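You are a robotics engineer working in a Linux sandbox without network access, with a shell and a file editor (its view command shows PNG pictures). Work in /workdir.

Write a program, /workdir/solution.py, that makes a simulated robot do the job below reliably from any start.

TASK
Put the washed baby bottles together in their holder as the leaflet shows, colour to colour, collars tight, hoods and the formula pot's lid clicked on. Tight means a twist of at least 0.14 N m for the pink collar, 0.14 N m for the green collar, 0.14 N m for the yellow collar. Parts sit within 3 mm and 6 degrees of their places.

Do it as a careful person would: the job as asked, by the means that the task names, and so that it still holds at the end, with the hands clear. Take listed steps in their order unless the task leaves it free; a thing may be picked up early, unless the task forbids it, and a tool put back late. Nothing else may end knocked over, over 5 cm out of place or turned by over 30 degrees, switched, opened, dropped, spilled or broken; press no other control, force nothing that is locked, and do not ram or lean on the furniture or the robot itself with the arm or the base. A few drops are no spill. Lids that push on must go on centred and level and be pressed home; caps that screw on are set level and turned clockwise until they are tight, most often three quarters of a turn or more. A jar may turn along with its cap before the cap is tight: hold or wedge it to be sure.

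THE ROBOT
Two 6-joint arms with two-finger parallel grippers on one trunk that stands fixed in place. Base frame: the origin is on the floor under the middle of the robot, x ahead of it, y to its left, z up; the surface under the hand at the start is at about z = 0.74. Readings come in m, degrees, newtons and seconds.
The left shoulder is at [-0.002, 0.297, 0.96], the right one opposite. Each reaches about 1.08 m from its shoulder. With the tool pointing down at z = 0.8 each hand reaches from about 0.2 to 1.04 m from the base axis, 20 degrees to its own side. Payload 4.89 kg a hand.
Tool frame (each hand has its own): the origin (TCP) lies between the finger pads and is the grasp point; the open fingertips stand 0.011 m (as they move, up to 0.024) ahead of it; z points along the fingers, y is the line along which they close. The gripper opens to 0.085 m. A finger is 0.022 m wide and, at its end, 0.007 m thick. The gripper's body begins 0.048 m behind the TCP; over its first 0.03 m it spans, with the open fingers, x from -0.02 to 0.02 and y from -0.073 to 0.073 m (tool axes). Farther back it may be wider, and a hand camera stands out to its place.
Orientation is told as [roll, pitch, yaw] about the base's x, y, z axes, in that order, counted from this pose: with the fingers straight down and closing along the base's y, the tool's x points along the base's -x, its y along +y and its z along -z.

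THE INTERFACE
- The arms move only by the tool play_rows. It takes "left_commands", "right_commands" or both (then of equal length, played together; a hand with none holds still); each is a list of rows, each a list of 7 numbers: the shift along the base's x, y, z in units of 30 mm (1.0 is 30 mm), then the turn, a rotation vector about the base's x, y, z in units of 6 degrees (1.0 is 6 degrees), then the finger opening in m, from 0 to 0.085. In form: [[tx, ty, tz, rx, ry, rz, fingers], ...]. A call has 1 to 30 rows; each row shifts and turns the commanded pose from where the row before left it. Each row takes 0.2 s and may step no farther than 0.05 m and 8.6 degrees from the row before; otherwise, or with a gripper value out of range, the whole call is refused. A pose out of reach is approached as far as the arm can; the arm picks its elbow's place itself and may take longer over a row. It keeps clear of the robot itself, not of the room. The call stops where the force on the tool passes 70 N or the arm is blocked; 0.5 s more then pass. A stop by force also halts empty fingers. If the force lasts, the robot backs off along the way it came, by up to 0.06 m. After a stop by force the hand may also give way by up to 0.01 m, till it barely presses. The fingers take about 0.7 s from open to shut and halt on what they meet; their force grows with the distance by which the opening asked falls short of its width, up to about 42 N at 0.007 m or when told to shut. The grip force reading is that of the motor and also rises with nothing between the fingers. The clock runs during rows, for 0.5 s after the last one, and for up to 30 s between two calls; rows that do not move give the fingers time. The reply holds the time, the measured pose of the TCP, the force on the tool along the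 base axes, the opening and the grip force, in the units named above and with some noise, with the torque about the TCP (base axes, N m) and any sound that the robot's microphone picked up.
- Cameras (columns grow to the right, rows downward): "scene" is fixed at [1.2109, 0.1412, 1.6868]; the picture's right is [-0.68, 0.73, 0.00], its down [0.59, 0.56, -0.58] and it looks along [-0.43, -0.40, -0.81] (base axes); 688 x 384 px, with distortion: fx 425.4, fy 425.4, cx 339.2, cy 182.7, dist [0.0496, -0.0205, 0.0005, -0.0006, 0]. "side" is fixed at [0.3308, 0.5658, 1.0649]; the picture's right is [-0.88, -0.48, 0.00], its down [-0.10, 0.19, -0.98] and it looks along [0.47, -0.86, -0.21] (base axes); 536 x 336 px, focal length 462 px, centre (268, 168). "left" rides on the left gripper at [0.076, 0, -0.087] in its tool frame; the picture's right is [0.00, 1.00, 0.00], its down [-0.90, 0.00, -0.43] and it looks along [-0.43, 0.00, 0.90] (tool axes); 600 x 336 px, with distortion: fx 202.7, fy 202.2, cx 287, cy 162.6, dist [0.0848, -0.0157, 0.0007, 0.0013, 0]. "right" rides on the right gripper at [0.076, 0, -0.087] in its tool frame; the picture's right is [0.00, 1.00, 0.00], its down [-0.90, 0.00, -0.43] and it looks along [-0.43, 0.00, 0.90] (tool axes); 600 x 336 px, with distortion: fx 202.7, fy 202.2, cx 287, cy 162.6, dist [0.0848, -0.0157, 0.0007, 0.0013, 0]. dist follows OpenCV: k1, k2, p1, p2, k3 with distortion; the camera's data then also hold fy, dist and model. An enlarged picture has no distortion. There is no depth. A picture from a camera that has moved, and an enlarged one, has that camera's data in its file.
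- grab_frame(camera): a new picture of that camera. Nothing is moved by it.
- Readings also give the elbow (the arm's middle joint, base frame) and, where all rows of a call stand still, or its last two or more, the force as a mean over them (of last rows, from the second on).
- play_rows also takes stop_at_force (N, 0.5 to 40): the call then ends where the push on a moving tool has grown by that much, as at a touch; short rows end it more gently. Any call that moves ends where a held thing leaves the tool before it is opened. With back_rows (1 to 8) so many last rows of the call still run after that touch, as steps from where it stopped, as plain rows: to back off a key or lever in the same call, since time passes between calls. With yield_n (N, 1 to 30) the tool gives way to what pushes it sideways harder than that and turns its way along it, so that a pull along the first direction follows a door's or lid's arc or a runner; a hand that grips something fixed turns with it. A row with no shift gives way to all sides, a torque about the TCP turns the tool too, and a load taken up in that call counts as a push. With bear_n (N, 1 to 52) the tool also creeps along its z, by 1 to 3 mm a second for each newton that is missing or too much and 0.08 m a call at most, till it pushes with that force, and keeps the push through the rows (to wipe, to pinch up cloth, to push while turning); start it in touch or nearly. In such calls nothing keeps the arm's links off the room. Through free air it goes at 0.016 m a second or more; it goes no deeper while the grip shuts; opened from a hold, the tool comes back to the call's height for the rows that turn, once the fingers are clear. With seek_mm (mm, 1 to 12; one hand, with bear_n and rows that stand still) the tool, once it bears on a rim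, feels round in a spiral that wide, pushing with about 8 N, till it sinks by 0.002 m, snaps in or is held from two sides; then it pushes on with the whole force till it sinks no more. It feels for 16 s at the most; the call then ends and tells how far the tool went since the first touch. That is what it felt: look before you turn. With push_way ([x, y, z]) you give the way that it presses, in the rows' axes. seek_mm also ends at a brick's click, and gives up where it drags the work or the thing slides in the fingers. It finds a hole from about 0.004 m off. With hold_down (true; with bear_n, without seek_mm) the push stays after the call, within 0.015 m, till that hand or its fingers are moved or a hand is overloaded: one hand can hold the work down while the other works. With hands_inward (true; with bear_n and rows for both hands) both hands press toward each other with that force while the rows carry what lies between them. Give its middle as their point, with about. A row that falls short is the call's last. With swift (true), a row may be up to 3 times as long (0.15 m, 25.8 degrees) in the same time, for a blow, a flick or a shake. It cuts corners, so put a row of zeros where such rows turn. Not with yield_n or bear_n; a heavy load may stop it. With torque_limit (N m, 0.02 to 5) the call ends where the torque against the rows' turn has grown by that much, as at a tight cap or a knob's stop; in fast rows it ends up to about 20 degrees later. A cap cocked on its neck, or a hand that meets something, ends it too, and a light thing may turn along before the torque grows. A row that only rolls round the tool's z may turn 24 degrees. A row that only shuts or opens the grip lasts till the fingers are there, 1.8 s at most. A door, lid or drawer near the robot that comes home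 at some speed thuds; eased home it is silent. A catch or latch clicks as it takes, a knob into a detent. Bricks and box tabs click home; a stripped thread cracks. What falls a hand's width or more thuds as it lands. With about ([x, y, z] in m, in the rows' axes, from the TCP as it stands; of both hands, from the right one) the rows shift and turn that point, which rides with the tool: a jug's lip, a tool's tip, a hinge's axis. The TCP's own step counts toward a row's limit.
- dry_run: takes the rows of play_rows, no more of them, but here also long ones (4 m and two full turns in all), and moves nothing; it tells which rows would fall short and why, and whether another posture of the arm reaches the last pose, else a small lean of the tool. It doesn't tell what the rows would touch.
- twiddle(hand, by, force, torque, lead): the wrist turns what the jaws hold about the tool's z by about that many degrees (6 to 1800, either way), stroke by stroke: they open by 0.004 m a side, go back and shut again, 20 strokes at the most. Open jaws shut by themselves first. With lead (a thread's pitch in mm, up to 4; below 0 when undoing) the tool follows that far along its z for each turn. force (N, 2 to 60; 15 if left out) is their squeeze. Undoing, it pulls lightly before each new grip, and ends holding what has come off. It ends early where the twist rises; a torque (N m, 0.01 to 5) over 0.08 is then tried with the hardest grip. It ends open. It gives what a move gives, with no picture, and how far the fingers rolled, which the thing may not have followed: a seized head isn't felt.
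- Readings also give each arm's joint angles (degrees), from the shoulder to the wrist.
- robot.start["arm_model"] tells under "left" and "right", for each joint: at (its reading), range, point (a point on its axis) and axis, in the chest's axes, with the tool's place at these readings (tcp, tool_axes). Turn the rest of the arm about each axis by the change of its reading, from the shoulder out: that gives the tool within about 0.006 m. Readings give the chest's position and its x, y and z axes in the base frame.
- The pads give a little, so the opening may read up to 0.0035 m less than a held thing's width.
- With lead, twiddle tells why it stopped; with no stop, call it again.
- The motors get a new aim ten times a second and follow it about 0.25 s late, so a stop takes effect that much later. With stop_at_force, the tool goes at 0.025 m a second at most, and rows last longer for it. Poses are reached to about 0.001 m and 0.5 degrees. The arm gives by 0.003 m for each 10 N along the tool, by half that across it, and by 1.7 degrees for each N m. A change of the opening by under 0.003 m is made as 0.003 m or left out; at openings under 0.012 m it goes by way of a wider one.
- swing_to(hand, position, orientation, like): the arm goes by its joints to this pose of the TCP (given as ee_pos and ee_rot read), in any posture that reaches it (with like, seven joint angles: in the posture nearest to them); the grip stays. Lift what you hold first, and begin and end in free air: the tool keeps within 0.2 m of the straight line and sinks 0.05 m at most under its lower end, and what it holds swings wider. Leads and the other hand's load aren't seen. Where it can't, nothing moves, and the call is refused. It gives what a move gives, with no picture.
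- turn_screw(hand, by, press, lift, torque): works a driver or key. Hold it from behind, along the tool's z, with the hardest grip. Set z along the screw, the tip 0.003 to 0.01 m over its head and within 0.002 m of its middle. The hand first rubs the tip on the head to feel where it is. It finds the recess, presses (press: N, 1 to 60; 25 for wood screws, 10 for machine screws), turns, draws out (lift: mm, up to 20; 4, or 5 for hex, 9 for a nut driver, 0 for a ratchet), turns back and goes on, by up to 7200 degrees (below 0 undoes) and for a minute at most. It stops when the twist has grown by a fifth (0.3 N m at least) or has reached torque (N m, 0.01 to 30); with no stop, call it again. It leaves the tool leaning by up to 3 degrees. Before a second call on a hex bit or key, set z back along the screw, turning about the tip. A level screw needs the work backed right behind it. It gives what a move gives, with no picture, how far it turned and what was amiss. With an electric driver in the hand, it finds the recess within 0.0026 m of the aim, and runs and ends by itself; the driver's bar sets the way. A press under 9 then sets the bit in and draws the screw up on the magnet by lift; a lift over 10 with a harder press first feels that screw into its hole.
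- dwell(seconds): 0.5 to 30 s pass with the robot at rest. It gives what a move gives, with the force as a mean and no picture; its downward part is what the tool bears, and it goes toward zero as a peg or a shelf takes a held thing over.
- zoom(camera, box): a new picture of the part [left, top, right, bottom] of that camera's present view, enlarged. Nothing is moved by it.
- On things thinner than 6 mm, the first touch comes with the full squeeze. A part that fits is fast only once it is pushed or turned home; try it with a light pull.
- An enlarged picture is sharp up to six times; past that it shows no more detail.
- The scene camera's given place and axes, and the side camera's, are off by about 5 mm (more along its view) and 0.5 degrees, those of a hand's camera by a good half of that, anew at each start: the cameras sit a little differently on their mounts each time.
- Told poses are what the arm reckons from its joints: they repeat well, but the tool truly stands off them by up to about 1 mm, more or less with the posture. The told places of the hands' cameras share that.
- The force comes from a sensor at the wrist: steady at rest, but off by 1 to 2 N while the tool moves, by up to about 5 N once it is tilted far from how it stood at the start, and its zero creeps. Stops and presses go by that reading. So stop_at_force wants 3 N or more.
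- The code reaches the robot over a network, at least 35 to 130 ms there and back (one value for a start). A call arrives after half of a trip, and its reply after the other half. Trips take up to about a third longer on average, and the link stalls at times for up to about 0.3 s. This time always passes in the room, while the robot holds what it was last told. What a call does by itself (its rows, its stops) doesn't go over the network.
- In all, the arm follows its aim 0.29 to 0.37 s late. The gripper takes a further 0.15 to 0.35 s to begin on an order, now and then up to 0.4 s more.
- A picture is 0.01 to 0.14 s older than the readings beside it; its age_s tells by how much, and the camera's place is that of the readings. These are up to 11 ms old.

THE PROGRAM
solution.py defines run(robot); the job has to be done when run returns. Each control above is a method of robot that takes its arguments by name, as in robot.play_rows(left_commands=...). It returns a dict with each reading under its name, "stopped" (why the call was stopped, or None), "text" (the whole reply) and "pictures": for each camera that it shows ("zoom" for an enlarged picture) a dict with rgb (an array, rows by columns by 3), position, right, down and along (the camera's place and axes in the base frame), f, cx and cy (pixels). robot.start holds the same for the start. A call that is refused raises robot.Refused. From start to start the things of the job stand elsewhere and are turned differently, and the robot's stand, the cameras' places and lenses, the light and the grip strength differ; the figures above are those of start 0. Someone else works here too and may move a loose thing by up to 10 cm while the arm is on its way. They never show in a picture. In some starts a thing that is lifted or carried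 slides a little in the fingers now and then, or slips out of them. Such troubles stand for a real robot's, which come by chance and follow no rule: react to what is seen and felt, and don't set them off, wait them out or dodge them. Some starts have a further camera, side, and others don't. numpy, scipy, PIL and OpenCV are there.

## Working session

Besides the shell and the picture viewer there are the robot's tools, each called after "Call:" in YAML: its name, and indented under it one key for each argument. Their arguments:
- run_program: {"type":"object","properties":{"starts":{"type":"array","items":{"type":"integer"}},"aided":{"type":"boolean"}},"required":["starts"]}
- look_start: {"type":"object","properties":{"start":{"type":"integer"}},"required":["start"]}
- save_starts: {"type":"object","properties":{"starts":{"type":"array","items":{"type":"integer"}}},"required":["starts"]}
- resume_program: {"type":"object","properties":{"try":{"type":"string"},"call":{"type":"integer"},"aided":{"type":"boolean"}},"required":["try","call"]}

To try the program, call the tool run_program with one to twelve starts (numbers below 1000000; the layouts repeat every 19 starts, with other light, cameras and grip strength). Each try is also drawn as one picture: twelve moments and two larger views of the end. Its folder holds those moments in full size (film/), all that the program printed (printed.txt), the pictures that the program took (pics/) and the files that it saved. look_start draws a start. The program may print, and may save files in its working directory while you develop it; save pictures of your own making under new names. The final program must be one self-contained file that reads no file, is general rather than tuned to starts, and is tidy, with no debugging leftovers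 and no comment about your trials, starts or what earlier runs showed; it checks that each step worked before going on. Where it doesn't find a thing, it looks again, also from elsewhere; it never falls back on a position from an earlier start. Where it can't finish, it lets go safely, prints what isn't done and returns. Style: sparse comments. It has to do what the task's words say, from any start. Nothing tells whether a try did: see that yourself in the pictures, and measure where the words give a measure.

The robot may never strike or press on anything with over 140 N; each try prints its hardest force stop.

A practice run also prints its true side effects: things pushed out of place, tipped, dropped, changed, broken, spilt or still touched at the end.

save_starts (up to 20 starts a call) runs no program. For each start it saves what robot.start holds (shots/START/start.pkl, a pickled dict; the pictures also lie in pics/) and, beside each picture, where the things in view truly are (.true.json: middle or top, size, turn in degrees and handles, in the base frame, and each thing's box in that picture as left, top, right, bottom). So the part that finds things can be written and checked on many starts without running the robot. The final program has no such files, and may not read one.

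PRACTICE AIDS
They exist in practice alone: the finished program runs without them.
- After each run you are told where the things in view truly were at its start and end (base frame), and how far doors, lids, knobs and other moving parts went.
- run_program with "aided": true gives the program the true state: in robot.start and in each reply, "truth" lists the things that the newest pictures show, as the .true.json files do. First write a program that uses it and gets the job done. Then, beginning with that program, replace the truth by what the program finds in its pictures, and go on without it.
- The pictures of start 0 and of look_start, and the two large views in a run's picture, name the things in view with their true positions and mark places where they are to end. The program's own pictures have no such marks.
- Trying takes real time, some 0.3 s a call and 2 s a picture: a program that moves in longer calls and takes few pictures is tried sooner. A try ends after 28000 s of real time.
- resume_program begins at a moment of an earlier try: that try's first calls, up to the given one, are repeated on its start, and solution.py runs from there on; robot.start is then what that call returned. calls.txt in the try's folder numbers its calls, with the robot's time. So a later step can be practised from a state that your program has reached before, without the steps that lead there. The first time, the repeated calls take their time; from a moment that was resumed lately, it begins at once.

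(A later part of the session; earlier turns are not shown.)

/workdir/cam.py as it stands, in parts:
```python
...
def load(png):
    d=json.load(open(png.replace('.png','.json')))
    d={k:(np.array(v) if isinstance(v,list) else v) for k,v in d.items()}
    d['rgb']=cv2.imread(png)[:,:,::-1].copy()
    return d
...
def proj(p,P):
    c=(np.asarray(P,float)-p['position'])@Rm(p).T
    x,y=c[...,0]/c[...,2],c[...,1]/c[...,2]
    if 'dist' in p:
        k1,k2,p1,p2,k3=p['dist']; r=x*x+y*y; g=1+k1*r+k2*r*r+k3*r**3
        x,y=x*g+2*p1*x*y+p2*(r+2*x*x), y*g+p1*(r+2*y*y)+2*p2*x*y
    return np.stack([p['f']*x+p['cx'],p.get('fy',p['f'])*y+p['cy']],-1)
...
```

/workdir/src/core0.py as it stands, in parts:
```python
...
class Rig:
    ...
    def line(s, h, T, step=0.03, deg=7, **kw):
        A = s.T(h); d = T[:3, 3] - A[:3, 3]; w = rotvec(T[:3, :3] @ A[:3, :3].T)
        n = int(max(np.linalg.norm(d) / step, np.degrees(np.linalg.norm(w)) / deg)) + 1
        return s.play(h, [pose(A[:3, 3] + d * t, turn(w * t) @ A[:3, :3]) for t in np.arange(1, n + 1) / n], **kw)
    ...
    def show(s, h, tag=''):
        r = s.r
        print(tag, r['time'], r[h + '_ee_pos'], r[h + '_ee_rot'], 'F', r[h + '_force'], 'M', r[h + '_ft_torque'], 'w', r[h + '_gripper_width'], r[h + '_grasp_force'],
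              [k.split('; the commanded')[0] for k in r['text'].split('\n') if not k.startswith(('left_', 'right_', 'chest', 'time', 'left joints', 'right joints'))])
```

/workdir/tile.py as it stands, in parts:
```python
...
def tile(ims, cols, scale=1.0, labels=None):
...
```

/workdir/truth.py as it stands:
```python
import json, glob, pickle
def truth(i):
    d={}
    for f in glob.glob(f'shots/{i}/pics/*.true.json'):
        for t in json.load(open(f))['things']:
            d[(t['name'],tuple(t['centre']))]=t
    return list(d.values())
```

View /workdir/v/a.png

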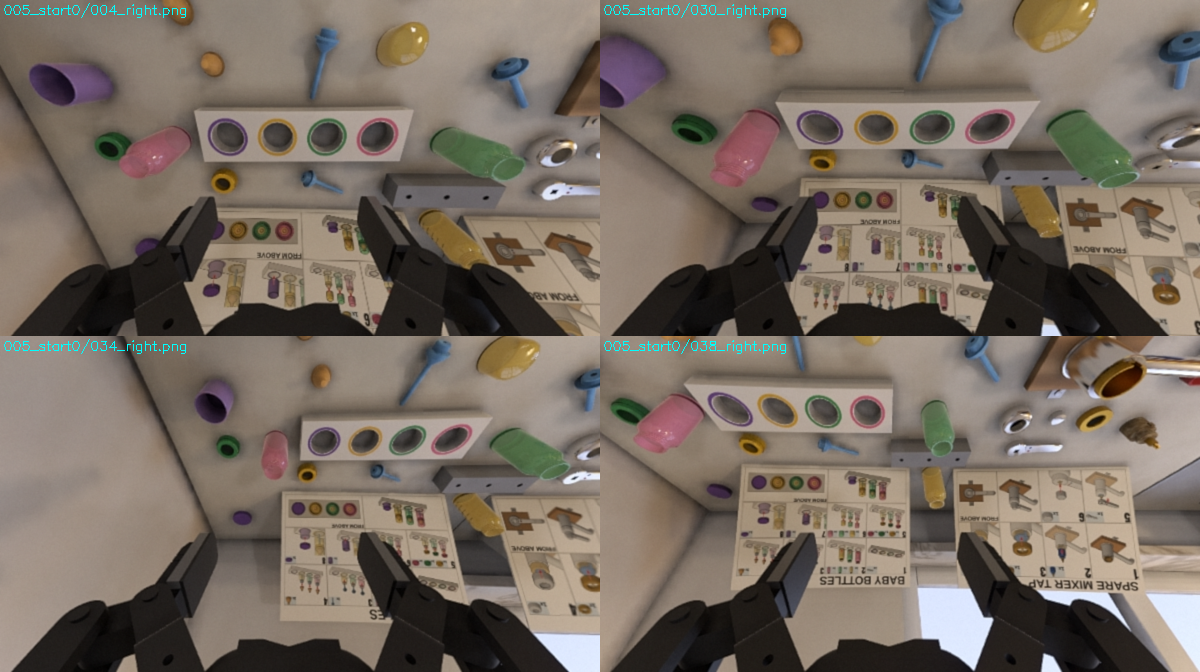

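```bash
cd /workdir; cat > src/a.py <<'EOF'
"""Puts the baby bottles and the formula pot together in their holder."""
import cv2
import numpy as np
from scipy.ndimage import map_coordinates
from scipy.spatial.transform import Rotation

TABLE = 0.74
UP = np.array([0.0, 0.0, 1.0])

# Outlines of the parts: (radius, height) from the foot up.
PROFILES = {
    'bottle': [(0.0225, 0), (0.025, 0.0025), (0.025, 0.084), (0.0235, 0.089), (0.0172, 0.097), (0.0172, 0.11)],
    'tube': [(0.003, 0), (0.004, 0.002), (0.004, 0.066), (0.0135, 0.078), (0.0135, 0.08), (0.017, 0.08),
             (0.017, 0.083), (0.0108, 0.083), (0.0108, 0.092), (0.0098, 0.093)],
    'teat': [(0.0165, 0), (0.0165, 0.003), (0.013, 0.003), (0.013, 0.011), (0.0118, 0.017), (0.009, 0.0215),
             (0.0055, 0.026), (0.005, 0.029), (0.0056, 0.033), (0.0036, 0.038)],
    'collar': [(0.023, 0), (0.023, 0.012), (0.0208, 0.012), (0.0208, 0.019), (0.02, 0.02)],
    'hood': [(0.0235, 0), (0.0235, 0.037), (0.0222, 0.042), (0.018, 0.046)],
    'pot': [(0.023, 0), (0.025, 0.002), (0.025, 0.062)],
    'lid': [(0.027, 0), (0.027, 0.012), (0.026, 0.013)],
    'ring': [(0.0313, 0), (0.0313, 0.0001)],
}
# How far down a part the fingers reach, and its width there.
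BITES = {'bottle': (0.054, 0.05), 'tube': (0.072, 0.033), 'teat': (0.005, 0.024), 'collar': (0.003, 0.048),
         'hood': (0.014, 0.048), 'pot': (0.035, 0.05), 'lid': (0.002, 0.054)}
# Height of each part's foot over the table once it is fitted.
SEATS = {'bottle': 0.006, 'tube': 0.036, 'teat': 0.119, 'collar': 0.105, 'hood': 0.117, 'pot': 0.006, 'lid': 0.06}
WELLS = {'pink': 0.12, 'green': 0.04, 'yellow': -0.04, 'purple': -0.12}
HOLDER = np.array([0.086, 0.33, 0.0323])
OWN_COLOURS = {'tube': 'blue', 'teat': 'amber'}
STEPS = [(kind, well) for kind in ('bottle', 'tube', 'teat', 'collar', 'hood')
         for well in ('pink', 'green', 'yellow')] + [('pot', 'purple'), ('lid', 'purple')]

# The workplace, counted from the holder's middle: boxes as x0, x1, y0, y1, height.
WALLS = [(-1.5, 0.6, -0.7, -0.425, 2), (0.38, 0.6, -0.7, 1.5, 2)]
CLUTTER = [(-0.125, -0.025, 0.385, 0.53, 0.015), (-0.102, -0.048, 0.423, 0.477, 0.1),
           (-0.087, -0.057, 0.45, 0.6, 0.085), (0.018, 0.068, 0.39, 0.44, 0.025), (0.015, 0.075, 0.47, 0.67, 0.05),
           (0.105, 0.135, 0.42, 0.55, 0.02), (-0.16, -0.12, 0.555, 0.595, 0.06), (-0.4, -0.1, 0.63, 0.9, 0.04)]
LEAFLETS = [(0.15, -0.208, 0.207), (0.17, 0.328, 0.747)]
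LEAFLET_LEAN, LEAFLET_LENGTH = np.radians(31), 0.315
RACK_PLACE, RACK = (0.1, 0.255), np.array([0.04, 0.17, 0.048])
TABLE_EDGES = np.array([[-0.4, -0.42], [0.37, 0.75]])


class Trouble(Exception):
    """A step did not go as it should."""


# ---------------------------------------------------------------- geometry

def rot(axis, angle):
    angle = np.asarray(angle, float)
    i, j = (axis + 1) % 3, (axis + 2) % 3
    R = np.zeros(angle.shape + (3, 3))
    R[..., axis, axis] = 1
    R[..., i, i] = R[..., j, j] = np.cos(angle)
    R[..., j, i], R[..., i, j] = np.sin(angle), -np.sin(angle)
    return R


def turn(vector):
    return Rotation.from_rotvec(vector).as_matrix()


def rotvec(R):
    return Rotation.from_matrix(R).as_rotvec()


def pose(point, R=np.eye(3)):
    point = np.asarray(point, float)
    T = np.zeros(np.broadcast_shapes(point.shape[:-1], R.shape[:-2]) + (4, 4))
    T[..., :3, :3], T[..., :3, 3], T[..., 3, 3] = R, point, 1
    return T


def shifted(T, shift):
    return pose(T[..., :3, 3] + shift, T[..., :3, :3])


def backed(T, distance):
    return shifted(T, -distance * T[..., :3, 2])


def turned(T, R, centre):
    return pose(centre + R @ (T[:3, 3] - centre), R @ T[:3, :3])


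def apply(T, points):
    return points @ np.swapaxes(T[..., :3, :3], -1, -2) + T[..., None, :3, 3]


def between(A, B):
    return B[:3, 3] - A[:3, 3], rotvec(B[:3, :3] @ A[:3, :3].T)


def norm(v):
    return np.linalg.norm(v, axis=-1)


def box(frame, x0, x1, y0, y1, height):
    return frame @ pose([(x0 + x1) / 2, (y0 + y1) / 2, 0]), np.array([(x1 - x0) / 2, (y1 - y0) / 2, height])


def gap(points, solids):
    """Distance to the nearest solid. A solid is a pose and half sizes: three for a box, two for a cylinder."""
    nearest = np.ones(points.shape[:-1])
    for T, half in solids:
        d = (points - T[:3, 3]) @ T[:3, :3]
        over = [np.abs(d[..., k]) for k in range(3)] if len(half) == 3 else \
            [np.hypot(d[..., 0], d[..., 1]), np.abs(d[..., 2])]
        over = [o - h for o, h in zip(over, half)]
        outside = np.sqrt(sum(np.maximum(o, 0) ** 2 for o in over))
        nearest = np.minimum(nearest, outside + np.minimum(np.max(over, 0), 0))
    return nearest


class Part:
    """A round part. Its frame has its origin at the foot, z along the axis and y level."""

    def __init__(self, kind, colour, foot, axis=UP, hidden=0.0):
        self.kind, self.colour, self.hidden = kind, colour, hidden
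        self.radius, self.length = np.max(PROFILES[kind], axis=0)
        self.move(foot, axis)

    def move(self, foot, axis):
        self.foot, self.axis = np.array(foot, float), np.array(axis, float)
        self.heading = np.arctan2(axis[1], axis[0])
        self.tilt = np.arctan2(np.hypot(axis[0], axis[1]), axis[2])
        self.frame = pose(foot, rot(2, self.heading) @ rot(1, self.tilt))
        self.middle = self.at(self.length / 2)

    def at(self, height):
        return self.foot + self.axis * height

    def copy(self, shift=0.0):
        return Part(self.kind, self.colour, self.foot + shift, self.axis, self.hidden)

    def profile(self):
        """The outline of what shows; the hidden length at the foot is left out."""
        profile = np.array(PROFILES[self.kind], float)
        first = (np.interp(self.hidden, profile[:, 1], profile[:, 0]), self.hidden)
        return np.array([first] + [p for p in profile if p[1] > self.hidden])

    def solids(self):
        spans = {'tube': [(0.004, 0, 0.07), (0.017, 0.07, 0.093)], 'teat': [(0.0165, 0, 0.02), (0.007, 0.02, 0.038)]}
        return [(shifted(self.frame, self.axis * (low + high) / 2), np.array([radius, (high - low) / 2]))
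                for radius, low, high in spans.get(self.kind, [(self.radius, 0, self.length)])]

    def spheres(self):
        if self.kind == 'tube':
            return np.array([(0, 0, z, 0.006) for z in np.arange(0.004, 0.07, 0.01)] + [(0, 0, 0.082, 0.017)])
        r = min(0.012, self.length / 2)
        return np.array([((self.radius - r) * np.cos(a), (self.radius - r) * np.sin(a), z, r + 0.001)
                         for z in np.linspace(r, self.length - r, int(self.length / 0.02) + 1)
                         for a in np.arange(8) * np.pi / 4])


# ---------------------------------------------------------------- the arms

MIRROR = {'right': np.array([1.0, 1, 1]), 'left': np.array([1.0, -1, 1])}
SHOULDER = np.array([0.06, -0.42, 0.96])
UPPER_ARM, FOREARM, WRIST_1, WRIST_2, WRIST_3 = 0.425, 0.392, 0.134, 0.1, 0.242
JOINT_RANGE = np.radians([[-100, -60, 10, -50, 20, -168], [100, 106, 156, 262, 160, 168]])
FLANGE = np.array([[-1.0, 0, 0], [0, 0, 1], [0, 1, 0]])
CAMERA = np.array([0.076, 0, -0.087])


def tool_axes(yaw, slant=0.0):
    """Fingers down, slanted towards the heading yaw, with the camera on the other side."""
    return rot(2, yaw) @ rot(1, -np.asarray(slant, float)) @ np.diag([-1.0, 1, -1])


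def forward(hand, q):
    """The tool's pose, and spheres (centres, radii) round the arm's links."""
    m = MIRROR[hand]
    R1 = rot(2, q[..., 0])
    R2 = R1 @ rot(1, q[..., 1])
    R3 = R2 @ rot(1, q[..., 2])
    R4 = R3 @ rot(1, -q[..., 3])
    R = R4 @ rot(0, -q[..., 4]) @ rot(1, q[..., 5]) @ FLANGE
    inward, fore = R1[..., 1], R3[..., 2]
    elbow = SHOULDER + UPPER_ARM * R2[..., 2]
    first = elbow + FOREARM * fore
    second = first + WRIST_1 * inward
    third = second + WRIST_2 * R4[..., 0]
    links = [(elbow + 0.03 * inward, 0.07), (elbow + 0.15 * inward, 0.075), (first - 0.012 * inward, 0.053),
             (first + 0.06 * inward, 0.048), (second - 0.015 * R4[..., 0], 0.055), (third, 0.05),
             (third - 0.02 * R[..., 2], 0.053)] + [(first - d * fore, 0.052) for d in (0.06, 0.13, 0.2, 0.28)]
    T = pose((third + WRIST_3 * R[..., 2]) * m, m[:, None] * R * m)
    return T, np.stack([c * m for c, _ in links], -2), np.array([r for _, r in links])


def inverse(hand, T):
    """Joint angles with the elbow up; NaN where the pose is out of reach."""
    m = MIRROR[hand]
    R = m[:, None] * T[..., :3, :3] * m
    wrist = T[..., :3, 3] * m - WRIST_3 * R[..., 2] - SHOULDER
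    out = np.hypot(wrist[..., 0], wrist[..., 1])
    with np.errstate(invalid='ignore'):
        q1 = np.arctan2(wrist[..., 1], wrist[..., 0]) - np.arcsin(WRIST_1 / out)
        R = rot(2, -q1) @ R
        q5 = np.arccos(np.clip(R[..., 1, 2], -1, 1))
        pitch = np.arctan2(-R[..., 0, 2], -R[..., 2, 2])
        r = np.sqrt(out ** 2 - WRIST_1 ** 2) - WRIST_2 * np.cos(pitch)
        z = wrist[..., 2] + WRIST_2 * np.sin(pitch)
        q3 = np.arccos((r * r + z * z - UPPER_ARM ** 2 - FOREARM ** 2) / (2 * UPPER_ARM * FOREARM))
        q2 = np.arctan2(r, z) - np.arctan2(FOREARM * np.sin(q3), UPPER_ARM + FOREARM * np.cos(q3))
        roll = rot(0, q5) @ rot(1, -pitch) @ R @ FLANGE.T
        q = np.stack([q1, q2, q3, q2 + q3 - pitch, q5, np.arctan2(roll[..., 0, 2], roll[..., 0, 0])], -1)
        return np.where(((q >= JOINT_RANGE[0]) & (q <= JOINT_RANGE[1])).all(-1, keepdims=True), q, np.nan)


def fingertip(opening):
    """How far the fingertips stand ahead of the TCP."""
    return np.sqrt(0.0575 ** 2 - (opening / 2 - 0.0055) ** 2) - 0.033


def gripper_spheres(opening):
    """Spheres (x, y, z, radius) round the gripper in the tool frame; those of the pads come first."""
    y, tip = opening / 2, fingertip(opening)
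    finger = [(0.006, y + 0.0035, tip - 0.005, 0.0055), (0.006, y + 0.004, tip - 0.015, 0.0065),
              (0.006, y + 0.007, tip - 0.028, 0.009), (0.008, y + 0.012, tip - 0.042, 0.012),
              (0.006, y + 0.022, tip - 0.052, 0.012), (0.005, y / 2 + 0.041, tip - 0.068, 0.013),
              (0.005, y / 5 + 0.051, tip - 0.091, 0.014)]
    body = [(0, 0.018, -0.069, 0.022), (0, -0.018, -0.069, 0.022), (0, 0, -0.112, 0.04), (0, 0, -0.145, 0.043),
            (0, 0, -0.19, 0.046), (0.081, 0, -0.092, 0.021), (0.052, 0, -0.105, 0.018), (-0.04, 0, -0.097, 0.023)]
    return np.array([(i * a, j * b, z, r) for a, b, z, r in finger for i in (1, -1) for j in (1, -1)] + body)
EOF
cat > src/b.py <<'EOF'


# ---------------------------------------------------------------- seeing

CHROMA = np.array([[0.866, -0.866, 0], [0.5, 0.5, -1]], np.float32)
# Hue, its spread and the least saturation, once the table is taken as white.
COLOURS = {'pink': (-5, 34, 0.15), 'amber': (66, 24, 0.3), 'yellow': (77, 22, 0.3), 'green': (170, 40, 0.15),
           'blue': (242, 20, 0.25), 'purple': (286, 22, 0.2)}
SATURATIONS = {('collar', 'pink'): (0.4, 9), ('collar', 'green'): (0.42, 9), ('collar', 'yellow'): (0.65, 9),
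               ('hood', 'pink'): (0, 0.45), ('hood', 'green'): (0, 0.45), ('hood', 'yellow'): (0, 0.65),
               ('teat', 'amber'): (0, 0.72)}


def white_of(rgb):
    pixels = rgb.reshape(-1, 3)[::7]
    pixels = pixels[pixels.mean(1) > 0.5 * np.percentile(pixels.mean(1), 75)]
    white = np.median(pixels, 0)
    for _ in range(4):
        scaled = pixels / white
        off = norm(scaled @ CHROMA.T) / scaled.mean(1)
        white = np.median(pixels[off <= np.median(off)], 0)
    return white


class View:
    def __init__(self, picture, mount=np.eye(4), white=None):
        rgb = np.asarray(picture['rgb'], np.float32)
        self.white = white_of(rgb) if white is None else white
        self.image = rgb / self.white.astype(np.float32)
        self.chroma = self.image @ CHROMA.T
        self.size = np.array(rgb.shape[1::-1])
        u, _, v = np.linalg.svd(np.array([picture['right'], picture['down'], picture['along']], float).T)
        self.told = pose(picture['position'], u @ v)
        self.focal = np.array([picture['f'], picture.get('fy', picture['f'])], float)
        self.centre = np.array([picture['cx'], picture['cy']], float)
        self.lens = np.array(picture.get('dist', np.zeros(5)), float)
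        self.open = np.ones(rgb.shape[:2], np.uint8)
        self.remount(mount)

    def remount(self, mount):
        T = self.told @ mount
        self.eye, self.axes = T[:3, 3], T[:3, :3]

    def project(self, points):
        c = (points - self.eye) @ self.axes
        x, y = (np.clip(c[..., k] / np.maximum(c[..., 2], 1e-3), -2.2, 2.2) for k in (0, 1))
        k1, k2, p1, p2 = self.lens[:4]
        r = np.minimum(x * x + y * y, 3.2)
        radial = 1 + k1 * r + k2 * r * r
        return np.stack([x * radial + 2 * p1 * x * y + p2 * (r + 2 * x * x),
                         y * radial + p1 * (r + 2 * y * y) + 2 * p2 * x * y], -1) * self.focal + self.centre

    def onto(self, pixel, height):
        flat = cv2.undistortPoints(((pixel - self.centre) / self.focal).reshape(1, 1, 2), np.eye(3), self.lens)
        ray = self.axes @ np.append(flat.ravel(), 1)
        return self.eye + ray * (height - self.eye[2]) / min(ray[2], -1e-3)

    def sample(self, image, points):
        uv = self.project(points)
        return map_coordinates(image, [uv[..., 1], uv[..., 0]], order=1, cval=0)

    def pixel(self, point):
        return norm(point - self.eye) / self.focal[0]

    def cover(self, centres, radii):
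        """Marks what the given spheres hide."""
        ring = np.array([[np.cos(a), np.sin(a), 0] for a in np.arange(12) * np.pi / 6]) @ self.axes.T
        for centre, radius in zip(centres, radii):
            if (centre - self.eye) @ self.axes[:, 2] > 1.5 * radius:
                cv2.fillConvexPoly(self.open, self.project(centre + radius * ring).astype(np.int32), 0)

    def tint(self, colour):
        hue = np.radians(COLOURS[colour][0])
        return self.chroma @ np.float32([np.cos(hue), np.sin(hue)]), self.chroma @ np.float32([-np.sin(hue), np.cos(hue)])

    def segment(self):
        chroma = cv2.GaussianBlur(self.chroma, (0, 0), 0.7)
        hue, strength = np.degrees(np.arctan2(chroma[..., 1], chroma[..., 0])), norm(chroma)
        self.saturation = strength / (cv2.GaussianBlur(self.image.max(-1), (0, 0), 0.7) + 0.02)
        self.masks = {}
        for colour, (middle, spread, least) in COLOURS.items():
            mask = (np.abs((hue - middle + 180) % 360 - 180) < spread) & (self.saturation > least) & (strength > 0.06)
            self.masks[colour] = cv2.morphologyEx(mask.astype(np.uint8) * self.open, cv2.MORPH_CLOSE, np.ones((3, 3)))
        self.unexplained = self.open.copy()

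    def explain(self, part):
        mask = paint(project_circles(self, part), self.size)
        self.unexplained[cv2.dilate(mask, np.ones((5, 5))) > 0] = 0


def project_circles(view, part):
    a = np.arange(24) * np.pi / 12
    r, z = part.profile().T[:, :, None]
    return view.project(apply(part.frame, np.stack([r * np.cos(a), r * np.sin(a), z + 0 * a], -1)))


def paint(circles, size):
    mask = np.zeros(size[::-1], np.uint8)
    circles = (circles * 8).astype(np.int32)
    for a, b in zip(circles[:-1], circles[1:]):
        cv2.fillConvexPoly(mask, cv2.convexHull(np.r_[a, b]), 1, shift=3)
    return mask


def window(image, low, high):
    out = np.zeros((high - low)[::-1], np.float32)
    a, b = np.maximum(low, 0), np.minimum(high, image.shape[::-1])
    if (b > a).all():
        out[a[1] - low[1]:b[1] - low[1], a[0] - low[0]:b[0] - low[0]] = image[a[1]:b[1], a[0]:b[0]]
    return out


def match(view, part, search=2):
    """Slides the part's silhouette over its colour: the best score, the share in sight, the part moved there."""
    circles = project_circles(view, part)
    band = int(max(2, 0.005 / view.pixel(part.middle)))
    low = circles.min((0, 1)).astype(int) - band - 1
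    high = circles.max((0, 1)).astype(int) + band + 2
    if (high < 0).any() or (low > view.size).any() or (high - low).max() > 450:
        return 0.0, 0.0, part
    inner = paint(circles - low, high - low).astype(np.float32)
    outer = cv2.dilate(inner, cv2.getStructuringElement(cv2.MORPH_ELLIPSE, (2 * band + 1,) * 2)) - inner
    if part.kind == 'collar':
        bore = [view.project(part.at(z)) - low for z in (0.008, part.length)]
        cv2.line(inner, *(tuple(int(v) for v in p) for p in bore), 0, int(0.02 / view.pixel(part.middle)) + 1)
    known = window(view.unexplained, low - search, high + search)
    colour = window(view.masks[part.colour], low - search, high + search) * known
    filled, seen, spilt, around = (cv2.matchTemplate(image, template, cv2.TM_CCORR)
                                   for template in (inner, outer) for image in (colour, known))
    share = seen / max(inner.sum(), 1)
    score = filled / (seen + 1) - spilt / (around + 1)
    row, column = np.unravel_index(np.argmax(score * np.sqrt(np.abs(share))), score.shape)
    shift = np.array([column, row]) - search
    best = float(score[row, column])
    inside = window(view.saturation * view.masks[part.colour], low + shift, high + shift) * inner
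    if inside.any():
        least, most = SATURATIONS.get((part.kind, part.colour), (0, 9))
        saturation = np.median(inside[inside > 0])
        best -= min(0.3, 4 * max(0, least - saturation, saturation - most))
    moved = view.onto(view.project(part.middle) + shift, part.middle[2])
    return best, float(share[row, column]), part.copy(moved - part.middle)


def outline(view, part):
    """Points on the part's outer silhouette, with their outward normals."""
    eye = (view.eye - part.foot) @ part.frame[:3, :3]
    profile = np.r_[[[0, part.hidden]], part.profile(), [[0, part.length]]]
    step = np.diff(profile, axis=0)
    normal = np.c_[step[:, 1], -step[:, 0]] / norm(step)[:, None]
    bearing = np.arctan2(eye[1], eye[0])
    facing = (profile[:-1, 0] * normal[:, 0] - normal[:, 1] * (eye[2] - profile[:-1, 1])) / \
        (normal[:, 0] * norm(eye[:2]) + 1e-12)
    half = np.arccos(np.clip(facing, -1, 1))
    points, normals = [], []
    for k, (r, z) in enumerate(profile[:-1]):
        if abs(facing[k]) < 1:
            n = int(norm(step[k]) / 0.0015) + 1
            side = profile[k] + np.outer((np.arange(n) + 0.5) / n, step[k])
            for a in (bearing - half[k], bearing + half[k]):
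                spread = np.array([[np.cos(a), np.sin(a), 0], [0, 0, 1]])
                points.append(side @ spread)
                normals.append(np.tile(normal[k] @ spread, (n, 1)))
        if k > (part.hidden > 0) and step[k - 1, 0] * step[k, 1] > step[k - 1, 1] * step[k, 0]:
            a = np.linspace(-np.pi, np.pi, int(r * 4000), endpoint=False)
            a = a[(np.abs(a) < half[k]) != (np.abs(a) < half[k - 1])] + bearing
            radial = np.c_[np.cos(a), np.sin(a), 0 * a]
            rim = r * radial + z * UP
            across = np.cross(np.cross(UP, radial), rim - eye)
            out, up = normal[k] + normal[k - 1]
            across *= np.sign((across * (out * radial + up * UP)).sum(1))[:, None]
            points.append(rim)
            normals.append(across / (norm(across)[:, None] + 1e-12))
    points, normals = apply(part.frame, np.concatenate(points)), np.concatenate(normals) @ part.frame[:3, :3].T
    free = (1 - paint(project_circles(view, part), view.size)) * view.open
    beside = view.sample(free, points + max(0.0012, 1.8 * view.pixel(part.middle)) * normals) > 0
    return points[beside], normals[beside]


def edges(view, part, reach):
    """Outline points, their normals, how far out the colour really ends there, and how many were tried."""
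    points, normals = outline(view, part)
    step, flank = max(0.6 * view.pixel(part.middle), 0.0002), 3
    n = int(reach / step) + flank + 2
    t = np.arange(-n, n + 1) * step
    lines = points[:, None] + normals[:, None] * t[:, None]
    along, across = (view.sample(image, lines) for image in view.tint(part.colour))
    along = np.maximum(along, 0)
    drop = (along[:, :-2] - along[:, 2:])[:, flank - 1:len(t) - flank - 1]
    first = np.argmax(drop * np.exp(-0.5 * (t[flank:-flank] / reach) ** 2), 1)
    row = np.arange(len(points))
    ramp = along[row[:, None], first[:, None] + np.arange(2 * flank + 1)]
    inside, outside = ramp[:, :1], ramp[:, -1:]
    level = np.clip((ramp - outside) / np.maximum(inside - outside, 1e-3), 0.25, 0.75) * 2 - 0.5
    offsets = t[first] + (level.sum(1) - 0.5) * step
    good = (inside[:, 0] > 0.1) & (outside[:, 0] < 0.45 * inside[:, 0])
    good &= np.abs(across[row, first]) < 0.6 * inside[:, 0]
    good &= view.sample(view.open, lines[row, first + 2 * flank]) > 0
    return points[good], normals[good], offsets[good], len(points)


def robust_step(J, offsets, scale, so_far, sigma):
    """Least squares that shrugs off strays and keeps the summed steps within about sigma."""
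    J, x = J * sigma / scale, np.zeros(len(sigma))
    for _ in range(8):
        weight = 1 / (1 + (J @ x - offsets / scale) ** 2)
        x = np.linalg.solve((J.T * weight) @ J + np.eye(len(x)), (J.T * weight) @ offsets / scale - so_far / sigma)
    return x * sigma


def fit(views, part, sigma, axes=np.eye(3), pivot=0.0, reaches=(0.006, 0.004, 0.002, 0.0012)):
    """Lays the part's outline on its edges, by shifts and turns along axes. Gives it and the share that fits."""
    part, sigma, total = part.copy(), np.append(np.maximum(sigma, 1e-6), 5e-5), np.zeros(7)
    for reach in reaches:
        found = [edges(view, part, reach) for view in views]
        points, normals, offsets = (np.concatenate([f[k] for f in found]) for k in range(3))
        if len(points) < 12:
            return part, 0.0
        centre = part.at(pivot)
        J = np.c_[normals @ axes, np.cross(points - centre, normals) @ axes, np.ones(len(points))]
        x = robust_step(J, offsets, reach / 4, total, sigma)
        total[:6] += x[:6]
        axis = turn(axes @ x[3:6]) @ part.axis
        part.move(centre + axes @ x[:3] - pivot * axis, axis)
    near = max(0.0006, 0.5 * views[0].pixel(part.middle))
    return part, (np.abs(J @ x - offsets) < near).sum() / sum(f[3] for f in found)


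def fit_resting(views, part, reaches=(0.008, 0.005, 0.003, 0.002, 0.0012)):
    if abs(part.axis[2]) > 0.9:
        return fit(views, part, [0.01, 0.01, 0, 0, 0, 0], reaches=reaches)
    pivot, pitch = (0.0815, 0.02) if part.kind == 'tube' else (part.length / 2, 0.003)
    return fit(views, part, [0.01, 0.01, 0.0001, 0, pitch, 0.3], rot(2, part.heading), pivot, reaches)


def rings(holder):
    return [Part('ring', colour, apply(holder, np.array([[0, y, HOLDER[2]]]))[0]) for colour, y in WELLS.items()]


def spot_holder(views):
    """The likeliest pose of a row of four coloured rings, and how well it shows (0 to 1)."""
    cell = 0.0025
    x, y = np.meshgrid(np.arange(0.3, 1.15, cell), np.arange(-0.75, 0.5, cell), indexing='ij')
    plane = np.stack([x, y, np.full_like(x, TABLE + HOLDER[2])], -1)
    r = np.hypot(*np.mgrid[-17:18, -17:18]) * cell
    on, beside = np.abs(r - 0.029) < 0.003, np.abs(np.abs(r - 0.029) - 0.009) < 0.003
    kernel = (on / on.sum() - beside / beside.sum()).astype(np.float32)
    maps = {}
    for colour in WELLS:
        tints = (view.tint(colour) for view in views)
        layers = [view.sample(np.clip((along - np.abs(across)) / 0.12, 0, 1), plane)
                  for view, (along, across) in zip(views, tints)]
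        maps[colour] = np.max([cv2.filter2D(layer, -1, kernel) for layer in layers], 0)
    best = (-1.0, None)
    for yaw in np.radians(np.arange(-40, 41, 1.5)):
        score = sum(np.roll(maps[colour], (round(d * np.sin(yaw) / cell), round(-d * np.cos(yaw) / cell)), (0, 1))
                    for colour, d in WELLS.items()) / 4
        i = np.unravel_index(np.argmax(score), score.shape)
        if score[i] > best[0]:
            best = (score[i], pose([x[i], y[i], TABLE], rot(2, yaw)))
    return best[1], best[0]


def fit_holder(views, holder, mount, calibrate=False):
    """The holder's pose from its rings, the camera's mount if asked, and the share of the rings that fits."""
    sigma = np.r_[0.02, 0.02, 0.1, np.repeat([0.003, 0.005] if calibrate else [1e-7, 1e-7], 3), 0.0003]
    total = np.zeros(10)
    for reach in (0.008, 0.006, 0.004, 0.002, 0.0015, 0.0012):
        J, offsets, tried = [], [], 1
        for view in views:
            for ring in rings(holder):
                points, normals, offset, count = edges(view, ring, reach)
                J.append(np.c_[normals[:, :2], np.cross(points - holder[:3, 3], normals)[:, 2], -normals @ view.axes,
                               -np.cross(points - view.eye, normals) @ view.axes, np.ones(len(points))])
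                offsets.append(offset)
                tried += count
        J, offsets = np.concatenate(J), np.concatenate(offsets)
        if len(J) < 30:
            return holder, mount, 0.0
        x = robust_step(J, offsets, reach / 4, total, sigma)
        total[:9] += x[:9]
        holder = pose(holder[:3, 3] + [x[0], x[1], 0], rot(2, x[2]) @ holder[:3, :3])
        mount = mount @ pose(x[3:6], turn(x[6:9]))
        for view in views:
            view.remount(mount)
    return holder, mount, (np.abs(J @ x - offsets) < 0.0007).sum() / tried
EOF
cat > dev.py <<'EOF'
import glob, pickle, time, sys, json
src=''.join(open(f).read() for f in sorted(glob.glob('/workdir/src/[a-e].py')))
exec(compile(src,'sol','exec'))
import cam
from tile import tile
from truth import truth
np.set_printoptions(precision=4,suppress=True,linewidth=170)
def start(i): return pickle.load(open(f'/workdir/shots/{i}/start.pkl','rb'))
def draw(img,view,part,col=(0,255,0),s=1):
    P,N=outline(view,part)
    for u in view.project(P): cv2.circle(img,(int((u[0]+.5)*s),int((u[1]+.5)*s)),1 if s>1 else 0,col,-1)
def bgr(view,s=1):
    return cv2.resize(np.clip(view.image*view.white,0,255).astype(np.uint8)[:,:,::-1],None,fx=s,fy=s,interpolation=cv2.INTER_CUBIC)
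EOF
cat tile.py | head -20; cat > t9.py <<'EOF'
from dev import *
H={}
for i in range(19):
    s=start(i); t=time.time()
    V=[View(p) for p in s['pictures'].values()]
    h,q=spot_holder(V); H[i]=h
    print(i,h[:2,3],np.degrees(np.arctan2(h[1,0],h[0,0])).round(1),round(q,2),[round(float(spot_holder([v])[1]),2) for v in V],V[1].white,round(time.time()-t,1))
pickle.dump(H,open('v/H.pkl','wb'))
V=[View(cam.load(f)) for f in sorted(glob.glob('runs/005_start0/pics/*right.png'))[1:8]]
t=time.time(); h,m,q=fit_holder(V,H[0],np.eye(4),True); print(h[:2,3],m[:3,3],rotvec(m[:3,:3]),q,time.time()-t, np.load('v/x0.npy'))
EOF
python3 t9.py
```

```text
import sys, cv2, numpy as np
def tile(ims, cols, scale=1.0, labels=None):
    ims=[cv2.resize(i,None,fx=scale,fy=scale,interpolation=cv2.INTER_CUBIC if scale>1 else cv2.INTER_AREA) for i in ims]
    h=max(i.shape[0] for i in ims); w=max(i.shape[1] for i in ims)
    rows=(len(ims)+cols-1)//cols
    o=np.zeros((rows*h,cols*w,3),np.uint8)
    for k,i in enumerate(ims):
        y,x=(k//cols)*h,(k%cols)*w
        o[y:y+i.shape[0],x:x+i.shape[1]]=i
        if labels: cv2.putText(o,str(labels[k]),(x+3,y+14),0,0.45,(255,255,0),1)
    return o
if __name__=='__main__':
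    out=sys.argv[1]; cols=int(sys.argv[2]); sc=float(sys.argv[3])
    fs=sys.argv[4:]
    cv2.imwrite(out,tile([cv2.imread(f) for f in fs],cols,sc,['/'.join(f.split('/')[-3:]).replace('/pics','') for f in fs]))
0 [ 0.8125 -0.26  ] 0.5 0.83 [0.83, 0.56, 0.58, 0.51] [141. 129. 118.] 0.6
1 [ 0.6525 -0.3   ] 0.5 0.9 [0.78, 0.7, 0.9, 0.82] [176. 171. 166.] 0.5
2 [ 0.7575 -0.205 ] 0.5 0.83 [0.63, 0.58, 0.79, 0.81] [137. 133. 135.] 0.5
3 [ 0.7575 -0.2075] -1.0 0.85 [0.53, 0.63, 0.84, 0.82] [157. 160. 160.] 0.5
4 [ 0.61   -0.1575] 0.5 0.92 [0.81, 0.76, 0.92, 0.9] [146. 143. 145.] 0.5
5 [ 0.655  -0.1575] 0.5 0.91 [0.77, 0.91, 0.84, 0.88] [142. 149. 153.] 0.5
6 [ 0.655 -0.2  ] 0.5 0.85 [0.75, 0.51, 0.85, 0.78] [153. 144. 140.] 0.5
7 [ 0.9075 -0.16  ] 0.5 0.78 [0.77, 0.33, 0.39, 0.78] [152. 137. 117.] 0.5
8 [ 0.7625 -0.1575] 0.5 0.87 [0.8, 0.59, 0.87, 0.84] [151. 152. 154.] 0.6
9 [ 0.655 -0.155] 0.5 0.92 [0.88, 0.65, 0.92, 0.75] [135. 129. 122.] 0.5
10 [ 0.6625 -0.255 ] 0.5 0.9 [0.71, 0.7, 0.9, 0.83] [156. 158. 159.] 0.5
11 [ 0.8075 -0.1575] 0.5 0.88 [0.74, 0.54, 0.53, 0.88] [156. 144. 133.] 0.6
12 [ 0.6575 -0.155 ] 0.5 0.9 [0.73, 0.44, 0.9, 0.83] [149. 138. 125.] 0.5
13 [ 0.77 -0.15] 0.5 0.87 [0.87, 0.36, 0.66, 0.48] [173. 186. 199.] 0.5
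14 [ 0.705  -0.2575] 0.5 0.88 [0.82, 0.7, 0.88, 0.65] [176. 169. 154.] 0.5
15 [ 0.655 -0.205] 0.5 0.9 [0.79, 0.9, 0.87, 0.82] [188. 181. 181.] 0.5
16 [ 0.655  -0.3075] -1.0 0.9 [0.81, 0.76, 0.9, 0.43] [116. 112. 109.] 0.5
17 [ 0.6575 -0.1575] -1.0 0.9 [0.78, 0.85, 0.89, 0.61] [145. 135. 131.] 0.5
18 [ 0.7575 -0.2025] 0.5 0.87 [0.79, 0.71, 0.85, 0.83] [162. 145. 128.] 0.5
[ 0.8082 -0.2541] [-0.      0.0013 -0.0025] [0.0058 0.0036 0.0031] 0.9806470248411323 0.14451003074645996 [ 0.8083 -0.2542  0.7723 -0.0012  0.0799  0.0291 -0.0003 -0.0005 -0.0024 -0.0001  0.0044  0.0036]
```

```bash
cd /workdir; cat > src/c.py <<'EOF'


# ---------------------------------------------------------------- what is where

def resting_ways(kind, fallen):
    """How a part may rest: the tilt of its axis, the height of its middle, its hidden length."""
    radius, length = np.max(PROFILES[kind], axis=0)
    if kind == 'tube':
        return [(80, 0.011, 0), (94, 0.0195, 0), (0, length / 2, 0.05)]
    lying = (107, 0.0105, 0) if kind == 'teat' else (90, radius, 0)
    return [(0, length / 2, 0)] + [lying] * fallen


class World:
    def __init__(self, holder):
        self.holder = self.room = holder
        self.rack = holder @ pose([*RACK_PLACE, 0])
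        self.loose, self.fitted = [], {}

    def seat(self, kind, well):
        foot = apply(self.holder, np.array([[0, WELLS[well], SEATS[kind]]]))[0]
        return Part(kind, OWN_COLOURS.get(kind, well), foot)

    def fixtures(self):
        solids = [box(self.room, *sizes) for sizes in WALLS + CLUTTER]
        for x, y0, y1 in LEAFLETS:
            face = self.room @ pose([x, 0, 0], rot(1, LEAFLET_LEAN))
            solids.append(box(face, 0, 0.14, y0, y1, LEAFLET_LENGTH))
        return solids + [(T, size * [0.5, 0.5, 1]) for T, size in ((self.rack, RACK), (self.holder, HOLDER))]

    def solids(self, but=()):
        parts = [part for part in self.loose + list(self.fitted.values()) if part not in but]
        return self.fixtures() + [solid for part in parts for solid in part.solids()]

    def on_table(self, points, margin=0.0):
        local = ((points - self.room[:3, 3]) @ self.room[:3, :3])[..., :2]
        return ((local > TABLE_EDGES[0] + margin) & (local < TABLE_EDGES[1] - margin)).all(-1)

    def possible(self, part):
        if part.hidden:
            return gap(part.middle, [(self.rack, RACK / 2 + [0, 0, 0.03])]) < 0.01
        return self.on_table(part.middle) and gap(part.at(0.75 * part.length), self.fixtures()) > 0.005

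    def in_sight(self, view, part):
        ends = np.array([part.at(part.hidden + share * (part.length - part.hidden)) for share in (0.3, 0.8)])
        rays = ends[:, None] + np.linspace(0.02, 0.7, 40)[:, None] * (view.eye - ends)[:, None]
        return gap(rays, self.fixtures()).min() > 0

    def support(self, views, part):
        """How well the views that can see the part's place show it there; None if none can."""
        scores, weights = [], []
        for view in views:
            score, share, _ = match(view, part)
            if share > 0.55 and self.in_sight(view, part):
                scores.append(score)
                weights.append(share ** 2 / view.pixel(part.middle))
        return np.average(scores, weights=weights) if scores else None

    def guesses(self, view, fallen):
        for kind, colour in {(kind, OWN_COLOURS.get(kind, well)) for kind, well in STEPS
                             if (kind, well) not in self.fitted}:
            _, _, stats, centres = cv2.connectedComponentsWithStats(view.masks[colour] * view.unexplained)
            for (_, _, width, height, area), centre in zip(stats[1:], centres[1:]):
                spot = view.onto(centre, TABLE + 0.02)
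                if area * view.pixel(spot) ** 2 < 0.0003 or area < 30 or not self.on_table(spot, -0.08):
                    continue
                tried = []
                for tilt, middle, hidden in resting_ways(kind, fallen):
                    for heading in np.radians(np.arange(0, 360, 15) if tilt % 180 else [0]):
                        part = Part(kind, colour, np.zeros(3), rot(2, heading) @ rot(1, np.radians(tilt)) @ UP, hidden)
                        part = part.copy(view.onto(centre, TABLE + middle) - part.middle)
                        if gap(part.middle, self.fixtures()[:len(WALLS)]) > -0.03:
                            score, share, part = match(view, part, int(min(40, max(width, height) / 3)))
                            tried.append((score * share ** 0.5, part))
                tried.sort(key=lambda t: -t[0])
                for score, part in tried[:3]:
                    if score > max(0.35, tried[0][0] - 0.08):
                        part = match(view, part, 5)[2]
                        if self.possible(part) and self.in_sight(view, part):
                            yield fit_resting([view], part)[0] if part.kind == 'tube' else part

    def observe(self, views):
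        """Brings the list of loose parts up to date with these views, and returns the parts that they show."""
        for view in views:
            view.segment()
            for part in list(self.fitted.values()) + rings(self.holder):
                view.explain(part)
        gone = [part for part in self.loose if (self.support(views, part) or 1) < 0.3]
        found = []
        for fallen, enough in ((False, 0.72), (True, 0.5)):
            guesses = [(self.support(views, part) or 0, part) for view in views for part in self.guesses(view, fallen)]
            for score, part in sorted(guesses, key=lambda g: -g[0]):
                if score > enough and not touching(part, found) and (self.support(views, part) or 0) > enough:
                    seeing = [view for view in views if match(view, part)[1] > 0.55 and self.in_sight(view, part)]
                    part = fit_resting(seeing, part)[0]
                    part.score = score
                    found.append(part)
                    for view in views:
                        view.explain(part)
        self.loose = found + [part for part in self.loose if part not in gone and not touching(part, found)]
        return found


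def touching(part, others):
    points = part.at(np.linspace(0.2, 0.8, 4)[:, None] * part.length)
    return gap(points, [solid for other in others for solid in other.solids()]).min() < 0.006


# ---------------------------------------------------------------- planning

SPINS = np.radians(np.arange(0, 360, 15))
SLANTS = np.radians(np.arange(-180, 180, 5))
PAD_SPHERES, FINGER_SPHERES = 8, 16
# How far over its seat a part meets the work on its way down.
ENTRIES = {'bottle': 0.027, 'tube': 0.08, 'teat': 0.011, 'collar': 0.052, 'hood': 0.041, 'pot': 0.027, 'lid': 0.009}
LEAN = np.radians(10)


def hold(kind, spin, slant):
    """The tool's pose in the frame of a part that it holds, slanted against the part's axis."""
    reach, width = BITES[kind]
    slant = np.asarray(slant, float)
    sin, cos = np.sin(slant), np.cos(slant)
    contact = np.stack([0.006 * sin, 0 * sin, fingertip(width) - 0.007 + 0 * sin], -1)
    lead = 0.007 * np.abs(cos) + (0.011 - 0.006 * np.abs(sin)) * np.abs(sin)
    R = tool_axes(spin, slant)
    return pose((reach + lead)[..., None] * UP - np.einsum('...ij,...j->...i', R, contact), R)


def standoff(part):
    """How far to draw the open hand back until it is clear of the part."""
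    return max(0.03, part.length - BITES[part.kind][0]) + 0.03


def lift(part):
    return part.hidden + 0.03


def open_for(part, slack=0.02):
    return max(BITES[part.kind][1], 2 * part.radius) + slack


class Plan:
    def __init__(self, hand, part, goal, slant, spin, place, cost):
        self.hand, self.part, self.goal, self.slant, self.spin = hand, part, goal, slant, spin
        self.place, self.cost = place, cost

    @property
    def grasp(self):
        return self.part.frame @ hold(self.part.kind, self.spin, self.slant)


class Planner:
    def __init__(self, world, joints):
        self.world, self.joints = world, joints

    def obstacles(self, hand, but=()):
        other = 'left' if hand == 'right' else 'right'
        T, centres, _ = forward(other, self.joints(other))
        centres = [centres[k] for k in (2, 4, 5, 9)] + [backed(T, d)[:3, 3] for d in (0.04, 0.12)]
        return self.world.solids(but) + [(pose(c), np.array([0.11, 0.1])) for c in centres] + \
            [(pose([0, 0, 0]), np.array([0.2, 0.6, 0.81]))]

    def spheres(self, hand, q, opening, load=None):
        T, centres, radii = forward(hand, q)
        spheres = gripper_spheres(opening) if load is None else np.r_[gripper_spheres(opening), load]
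        return np.concatenate([apply(T, spheres[:, :3]), centres], -2), np.r_[spheres[:, 3], radii]

    def room_for(self, hand, poses, opening, work=()):
        """The least clearance over the first axis of poses. Only the fingers may come close to the work."""
        q = inverse(hand, poses)
        room = np.full(poses.shape[1:-2], -1.0)
        reached = np.isfinite(q).all((0, -1))
        if reached.any():
            centres, radii = self.spheres(hand, q[:, reached], opening)
            free = gap(centres, self.obstacles(hand, work)) - radii
            free[..., PAD_SPHERES:] = np.minimum(free, centres[..., 2] - radii - TABLE)[..., PAD_SPHERES:]
            close = gap(centres, [solid for part in work for solid in part.solids()]) - radii
            free[..., FINGER_SPHERES:] = np.minimum(free, 2 * close + 0.006)[..., FINGER_SPHERES:]
            room[reached] = free.min((0, -1))
        return room, q[0]

    def ways(self, hand, part, slants, rise, opening, work):
        """Clearance, joints and poses for each slant and spin of the hand round a part."""
        T = part.frame @ hold(part.kind, SPINS, slants[:, None])
        level = (np.abs(T[..., 2, 1]) < 0.12) & (T[..., 2, 2] < -np.cos(np.radians(61)))
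        room, q = np.full(level.shape, -1.0), np.zeros(level.shape + (6,))
        if level.any():
            P = T[level]
            path = [P, backed(P, standoff(part) / 2), backed(P, standoff(part)), shifted(P, UP * rise)]
            room[level], q[level] = self.room_for(hand, np.stack(path), opening, work)
        return room, q, T

    def plan(self, hand, part, goals, steepest=np.pi, stack=None):
        """The best way to take the part and put it at the first goal that allows one."""
        slants = SLANTS[np.abs(SLANTS) <= steepest + 1e-6]
        room, q, T = self.ways(hand, part, slants, lift(part), open_for(part), [part])
        cost = crowding(room) + 4 * np.arccos(-T[..., 2, 2].clip(-1, 1)) ** 2
        cost += 0.03 * np.nan_to_num(np.abs(q[..., 5] - self.joints(hand)[5]))
        usable = np.isfinite(cost).any(1)
        slants, cost, q = slants[usable], cost[usable], q[usable]
        for goal in goals if usable.any() else ():
            rise = 0.03 + (0 if stack is None else ENTRIES[part.kind])
            room, q_goal, P = self.ways(hand, goal, slants, rise, open_for(part, 0.012), [part] + (stack or []))
            if stack and part.kind == 'collar':
                for k in np.flatnonzero(room.max(1) > 0):
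                    sweep = self.sweep(P[k, 0], goal, [part] + stack)
                    room[k][(sweep[0] - SPINS) % (2 * np.pi) > sweep[1] - np.radians(100)] = -1
            after = crowding(room) + 4 * np.arccos(-P[..., 2, 2].clip(-1, 1)) ** 2
            travel = np.nan_to_num(np.abs(q[:, :, None, 5] - q_goal[:, None, :, 5]))
            if stack and part.kind == 'collar':
                travel = np.nan_to_num(q_goal[:, None, :, 5]) * MIRROR[hand][1] * 5
            total = cost[:, :, None] + after[:, None, :] + 0.04 * travel
            k, i, j = np.unravel_index(np.argmin(total), total.shape)
            if np.isfinite(total[k, i, j]):
                return Plan(hand, part, goal, slants[k], SPINS[i], P[k, j], total[k, i, j])
        return None

    def leaned(self, T, collar, angle):
        """The pose T after its bottle has been leaned in the well, towards the shoulder."""
        axis = np.cross(UP, SHOULDER - collar.foot)
        return turned(T, turn(angle * axis / norm(axis)), np.append(collar.foot[:2], TABLE + 0.019))

    def sweep(self, T, collar, work):
        """The longest clockwise stroke round a collar: where it starts, counted from T, and its length."""
        angles = np.radians(np.arange(0, 360, 7.5))
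        upright = [turned(T, rot(2, -a), collar.foot) for a in angles]
        path = np.array([[shifted(P, UP * 0.012) for P in upright], [self.leaned(P, collar, LEAN) for P in upright]])
        free = self.room_for('right', path, open_for(collar, 0.012), work)[0] > 0.004
        runs = [np.argmin(np.r_[np.roll(free, -k), False]) for k in range(len(free))]
        return -angles[np.argmax(runs)], (max(runs) - 1) * angles[1]

    def viewpoint(self, hand, point, distance, yaw, opening, load=None):
        """A pose from which the hand's camera shows the point clear of the fingers."""
        turns, slants = np.meshgrid(np.radians(np.arange(-90, 91, 15)), np.radians(np.arange(-30, 51, 5)))
        R = tool_axes(yaw + turns.ravel(), slants.ravel())
        T = pose(point - R @ (CAMERA + distance * np.array([-0.19, 0, 0.98])), R)
        room, _ = self.room_for(hand, T[None], opening)
        cost = np.where(room > 0.03, np.abs(turns) + 2 * np.abs(slants + 0.05), np.inf) if False else \
            np.where(room > 0.03, (np.abs(turns) + 2 * np.abs(slants + 0.04)).ravel(), np.inf)
        return T[np.argmin(cost)] if np.isfinite(cost.min()) else None

    def route(self, hand, goal, opening, load=None):
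        """Joint angles along a free way to the goal pose, high over the table between its ends."""
        start, end = self.joints(hand), inverse(hand, goal)
        if np.isnan(end).any():
            raise Trouble('a pose is out of reach')
        solids = self.obstacles(hand)

        def measure(q):
            centres, radii = self.spheres(hand, q, opening, load)
            return (gap(centres, solids) - radii).min(-1), (centres[..., 2] - radii).min(-1) - TABLE, centres[:, 0]

        end_room, end_height, end_tips = measure(np.array([start, end]))

        def free(a, b):
            room, height, tips = measure(np.linspace(a, b, int(np.abs(b - a).max() / 0.03) + 2))
            away = tips[:, None] - end_tips
            wanted = np.minimum(0.025, (np.minimum(end_room, 0.7 * end_room) - 0.001 + 0.2 * norm(away)).min(1))
            high = np.minimum(0.125, (end_height - 0.012 + norm(away[..., :2])).min(1))
            return (room > wanted).all() and (height > high).all()

        def stations(q):
            T = forward(hand, q)[0]
            inward = (SHOULDER * MIRROR[hand] + 0.15 * MIRROR[hand] * [0, 1, 0] - T[:3, 3]) * [1, 1, 0]
            options = [shifted(T, UP * up + inward / norm(inward) * back)
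                       for up in (0.05, 0.11, 0.18) for back in (0, 0.06, 0.16)] + [backed(T, 0.07), backed(T, 0.15)]
            return [q] + [p for p in inverse(hand, np.array(options)) if np.isfinite(p).all() and free(q, p)]

        if free(start, end):
            return [start, end]
        first, last = stations(start), stations(end)
        homes = [np.append(inverse(hand, pose([x, y * MIRROR[hand][1], 1.08], tool_axes(0)))[:5], roll)
                 for x, y in ((0.5, -0.25), (0.65, -0.2)) for roll in (start[5], end[5])]
        for middles in ([[]], [[h] for h in homes] + [homes[:2], homes[2:]]):
            paths = [[start, a, *m, b, end] for a in first for b in last for m in middles]
            paths.sort(key=lambda p: np.abs(np.diff(p, axis=0) * [1, 1, 0.7, 0.3, 0.3, 0.1]).sum())
            known = {}
            for path in paths[:300]:
                legs = [(a, b, a.tobytes() + b.tobytes()) for a, b in zip(path[1:-2], path[2:-1])]
                if all(known[key] if key in known else known.setdefault(key, free(a, b)) for a, b, key in legs):
                    return path
        raise Trouble('there is no free way for the arm')


def crowding(room):
    return np.where(room > 0.003, 1.5 * np.maximum(0, 1 - room / 0.02) ** 2, np.inf)
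EOF
python3 - <<'EOF'
s=open('/workdir/src/c.py').read()
s=s.replace("""        cost = np.where(room > 0.03, np.abs(turns) + 2 * np.abs(slants + 0.05), np.inf) if False else \\
            np.where(""","        cost = np.where(")
open('/workdir/src/c.py','w').write(s)
EOF
cat > t10.py <<'EOF'
from dev import *
fs=sorted(glob.glob('runs/005_start0/pics/*left.png'))
print(fs, sorted(glob.glob('runs/005_start0/pics/*zoom.png')))
D=np.radians; ims=[]
zs=sorted(glob.glob('runs/005_start0/pics/*zoom.png'))
k=0
for w in (0.085,0.05,0.02):
  for yaw in (28,118):
    v=View(cam.load(zs[k])); k+=1; im=bgr(v); T=pose([0.55,0.16,0.93],tool_axes(D(yaw)))
    im=cv2.convertScaleAbs(im,alpha=2.2)
    S=gripper_spheres(w)
    for c,r in zip(apply(T,S[:,:3]),S[:,3]):
        u=v.project(c); cv2.circle(im,tuple(int(a) for a in u),int(r*v.focal[0]/((c-v.eye)@v.axes[:,2])),(0,255,0),1)
    ims.append(im)
cv2.imwrite('v/a.png',tile([ims[i] for i in (0,1,2,4)],2))
# finger cover in hand view
v=View(cam.load('runs/005_start0/pics/004_right.png'))
EOF
python3 t10.py
```

```text
['runs/005_start0/pics/000_left.png', 'runs/005_start0/pics/044_left.png', 'runs/005_start0/pics/046_left.png', 'runs/005_start0/pics/048_left.png', 'runs/005_start0/pics/051_left.png'] ['runs/005_start0/pics/053_zoom.png', 'runs/005_start0/pics/056_zoom.png', 'runs/005_start0/pics/058_zoom.png', 'runs/005_start0/pics/061_zoom.png', 'runs/005_start0/pics/063_zoom.png', 'runs/005_start0/pics/066_zoom.png']
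```

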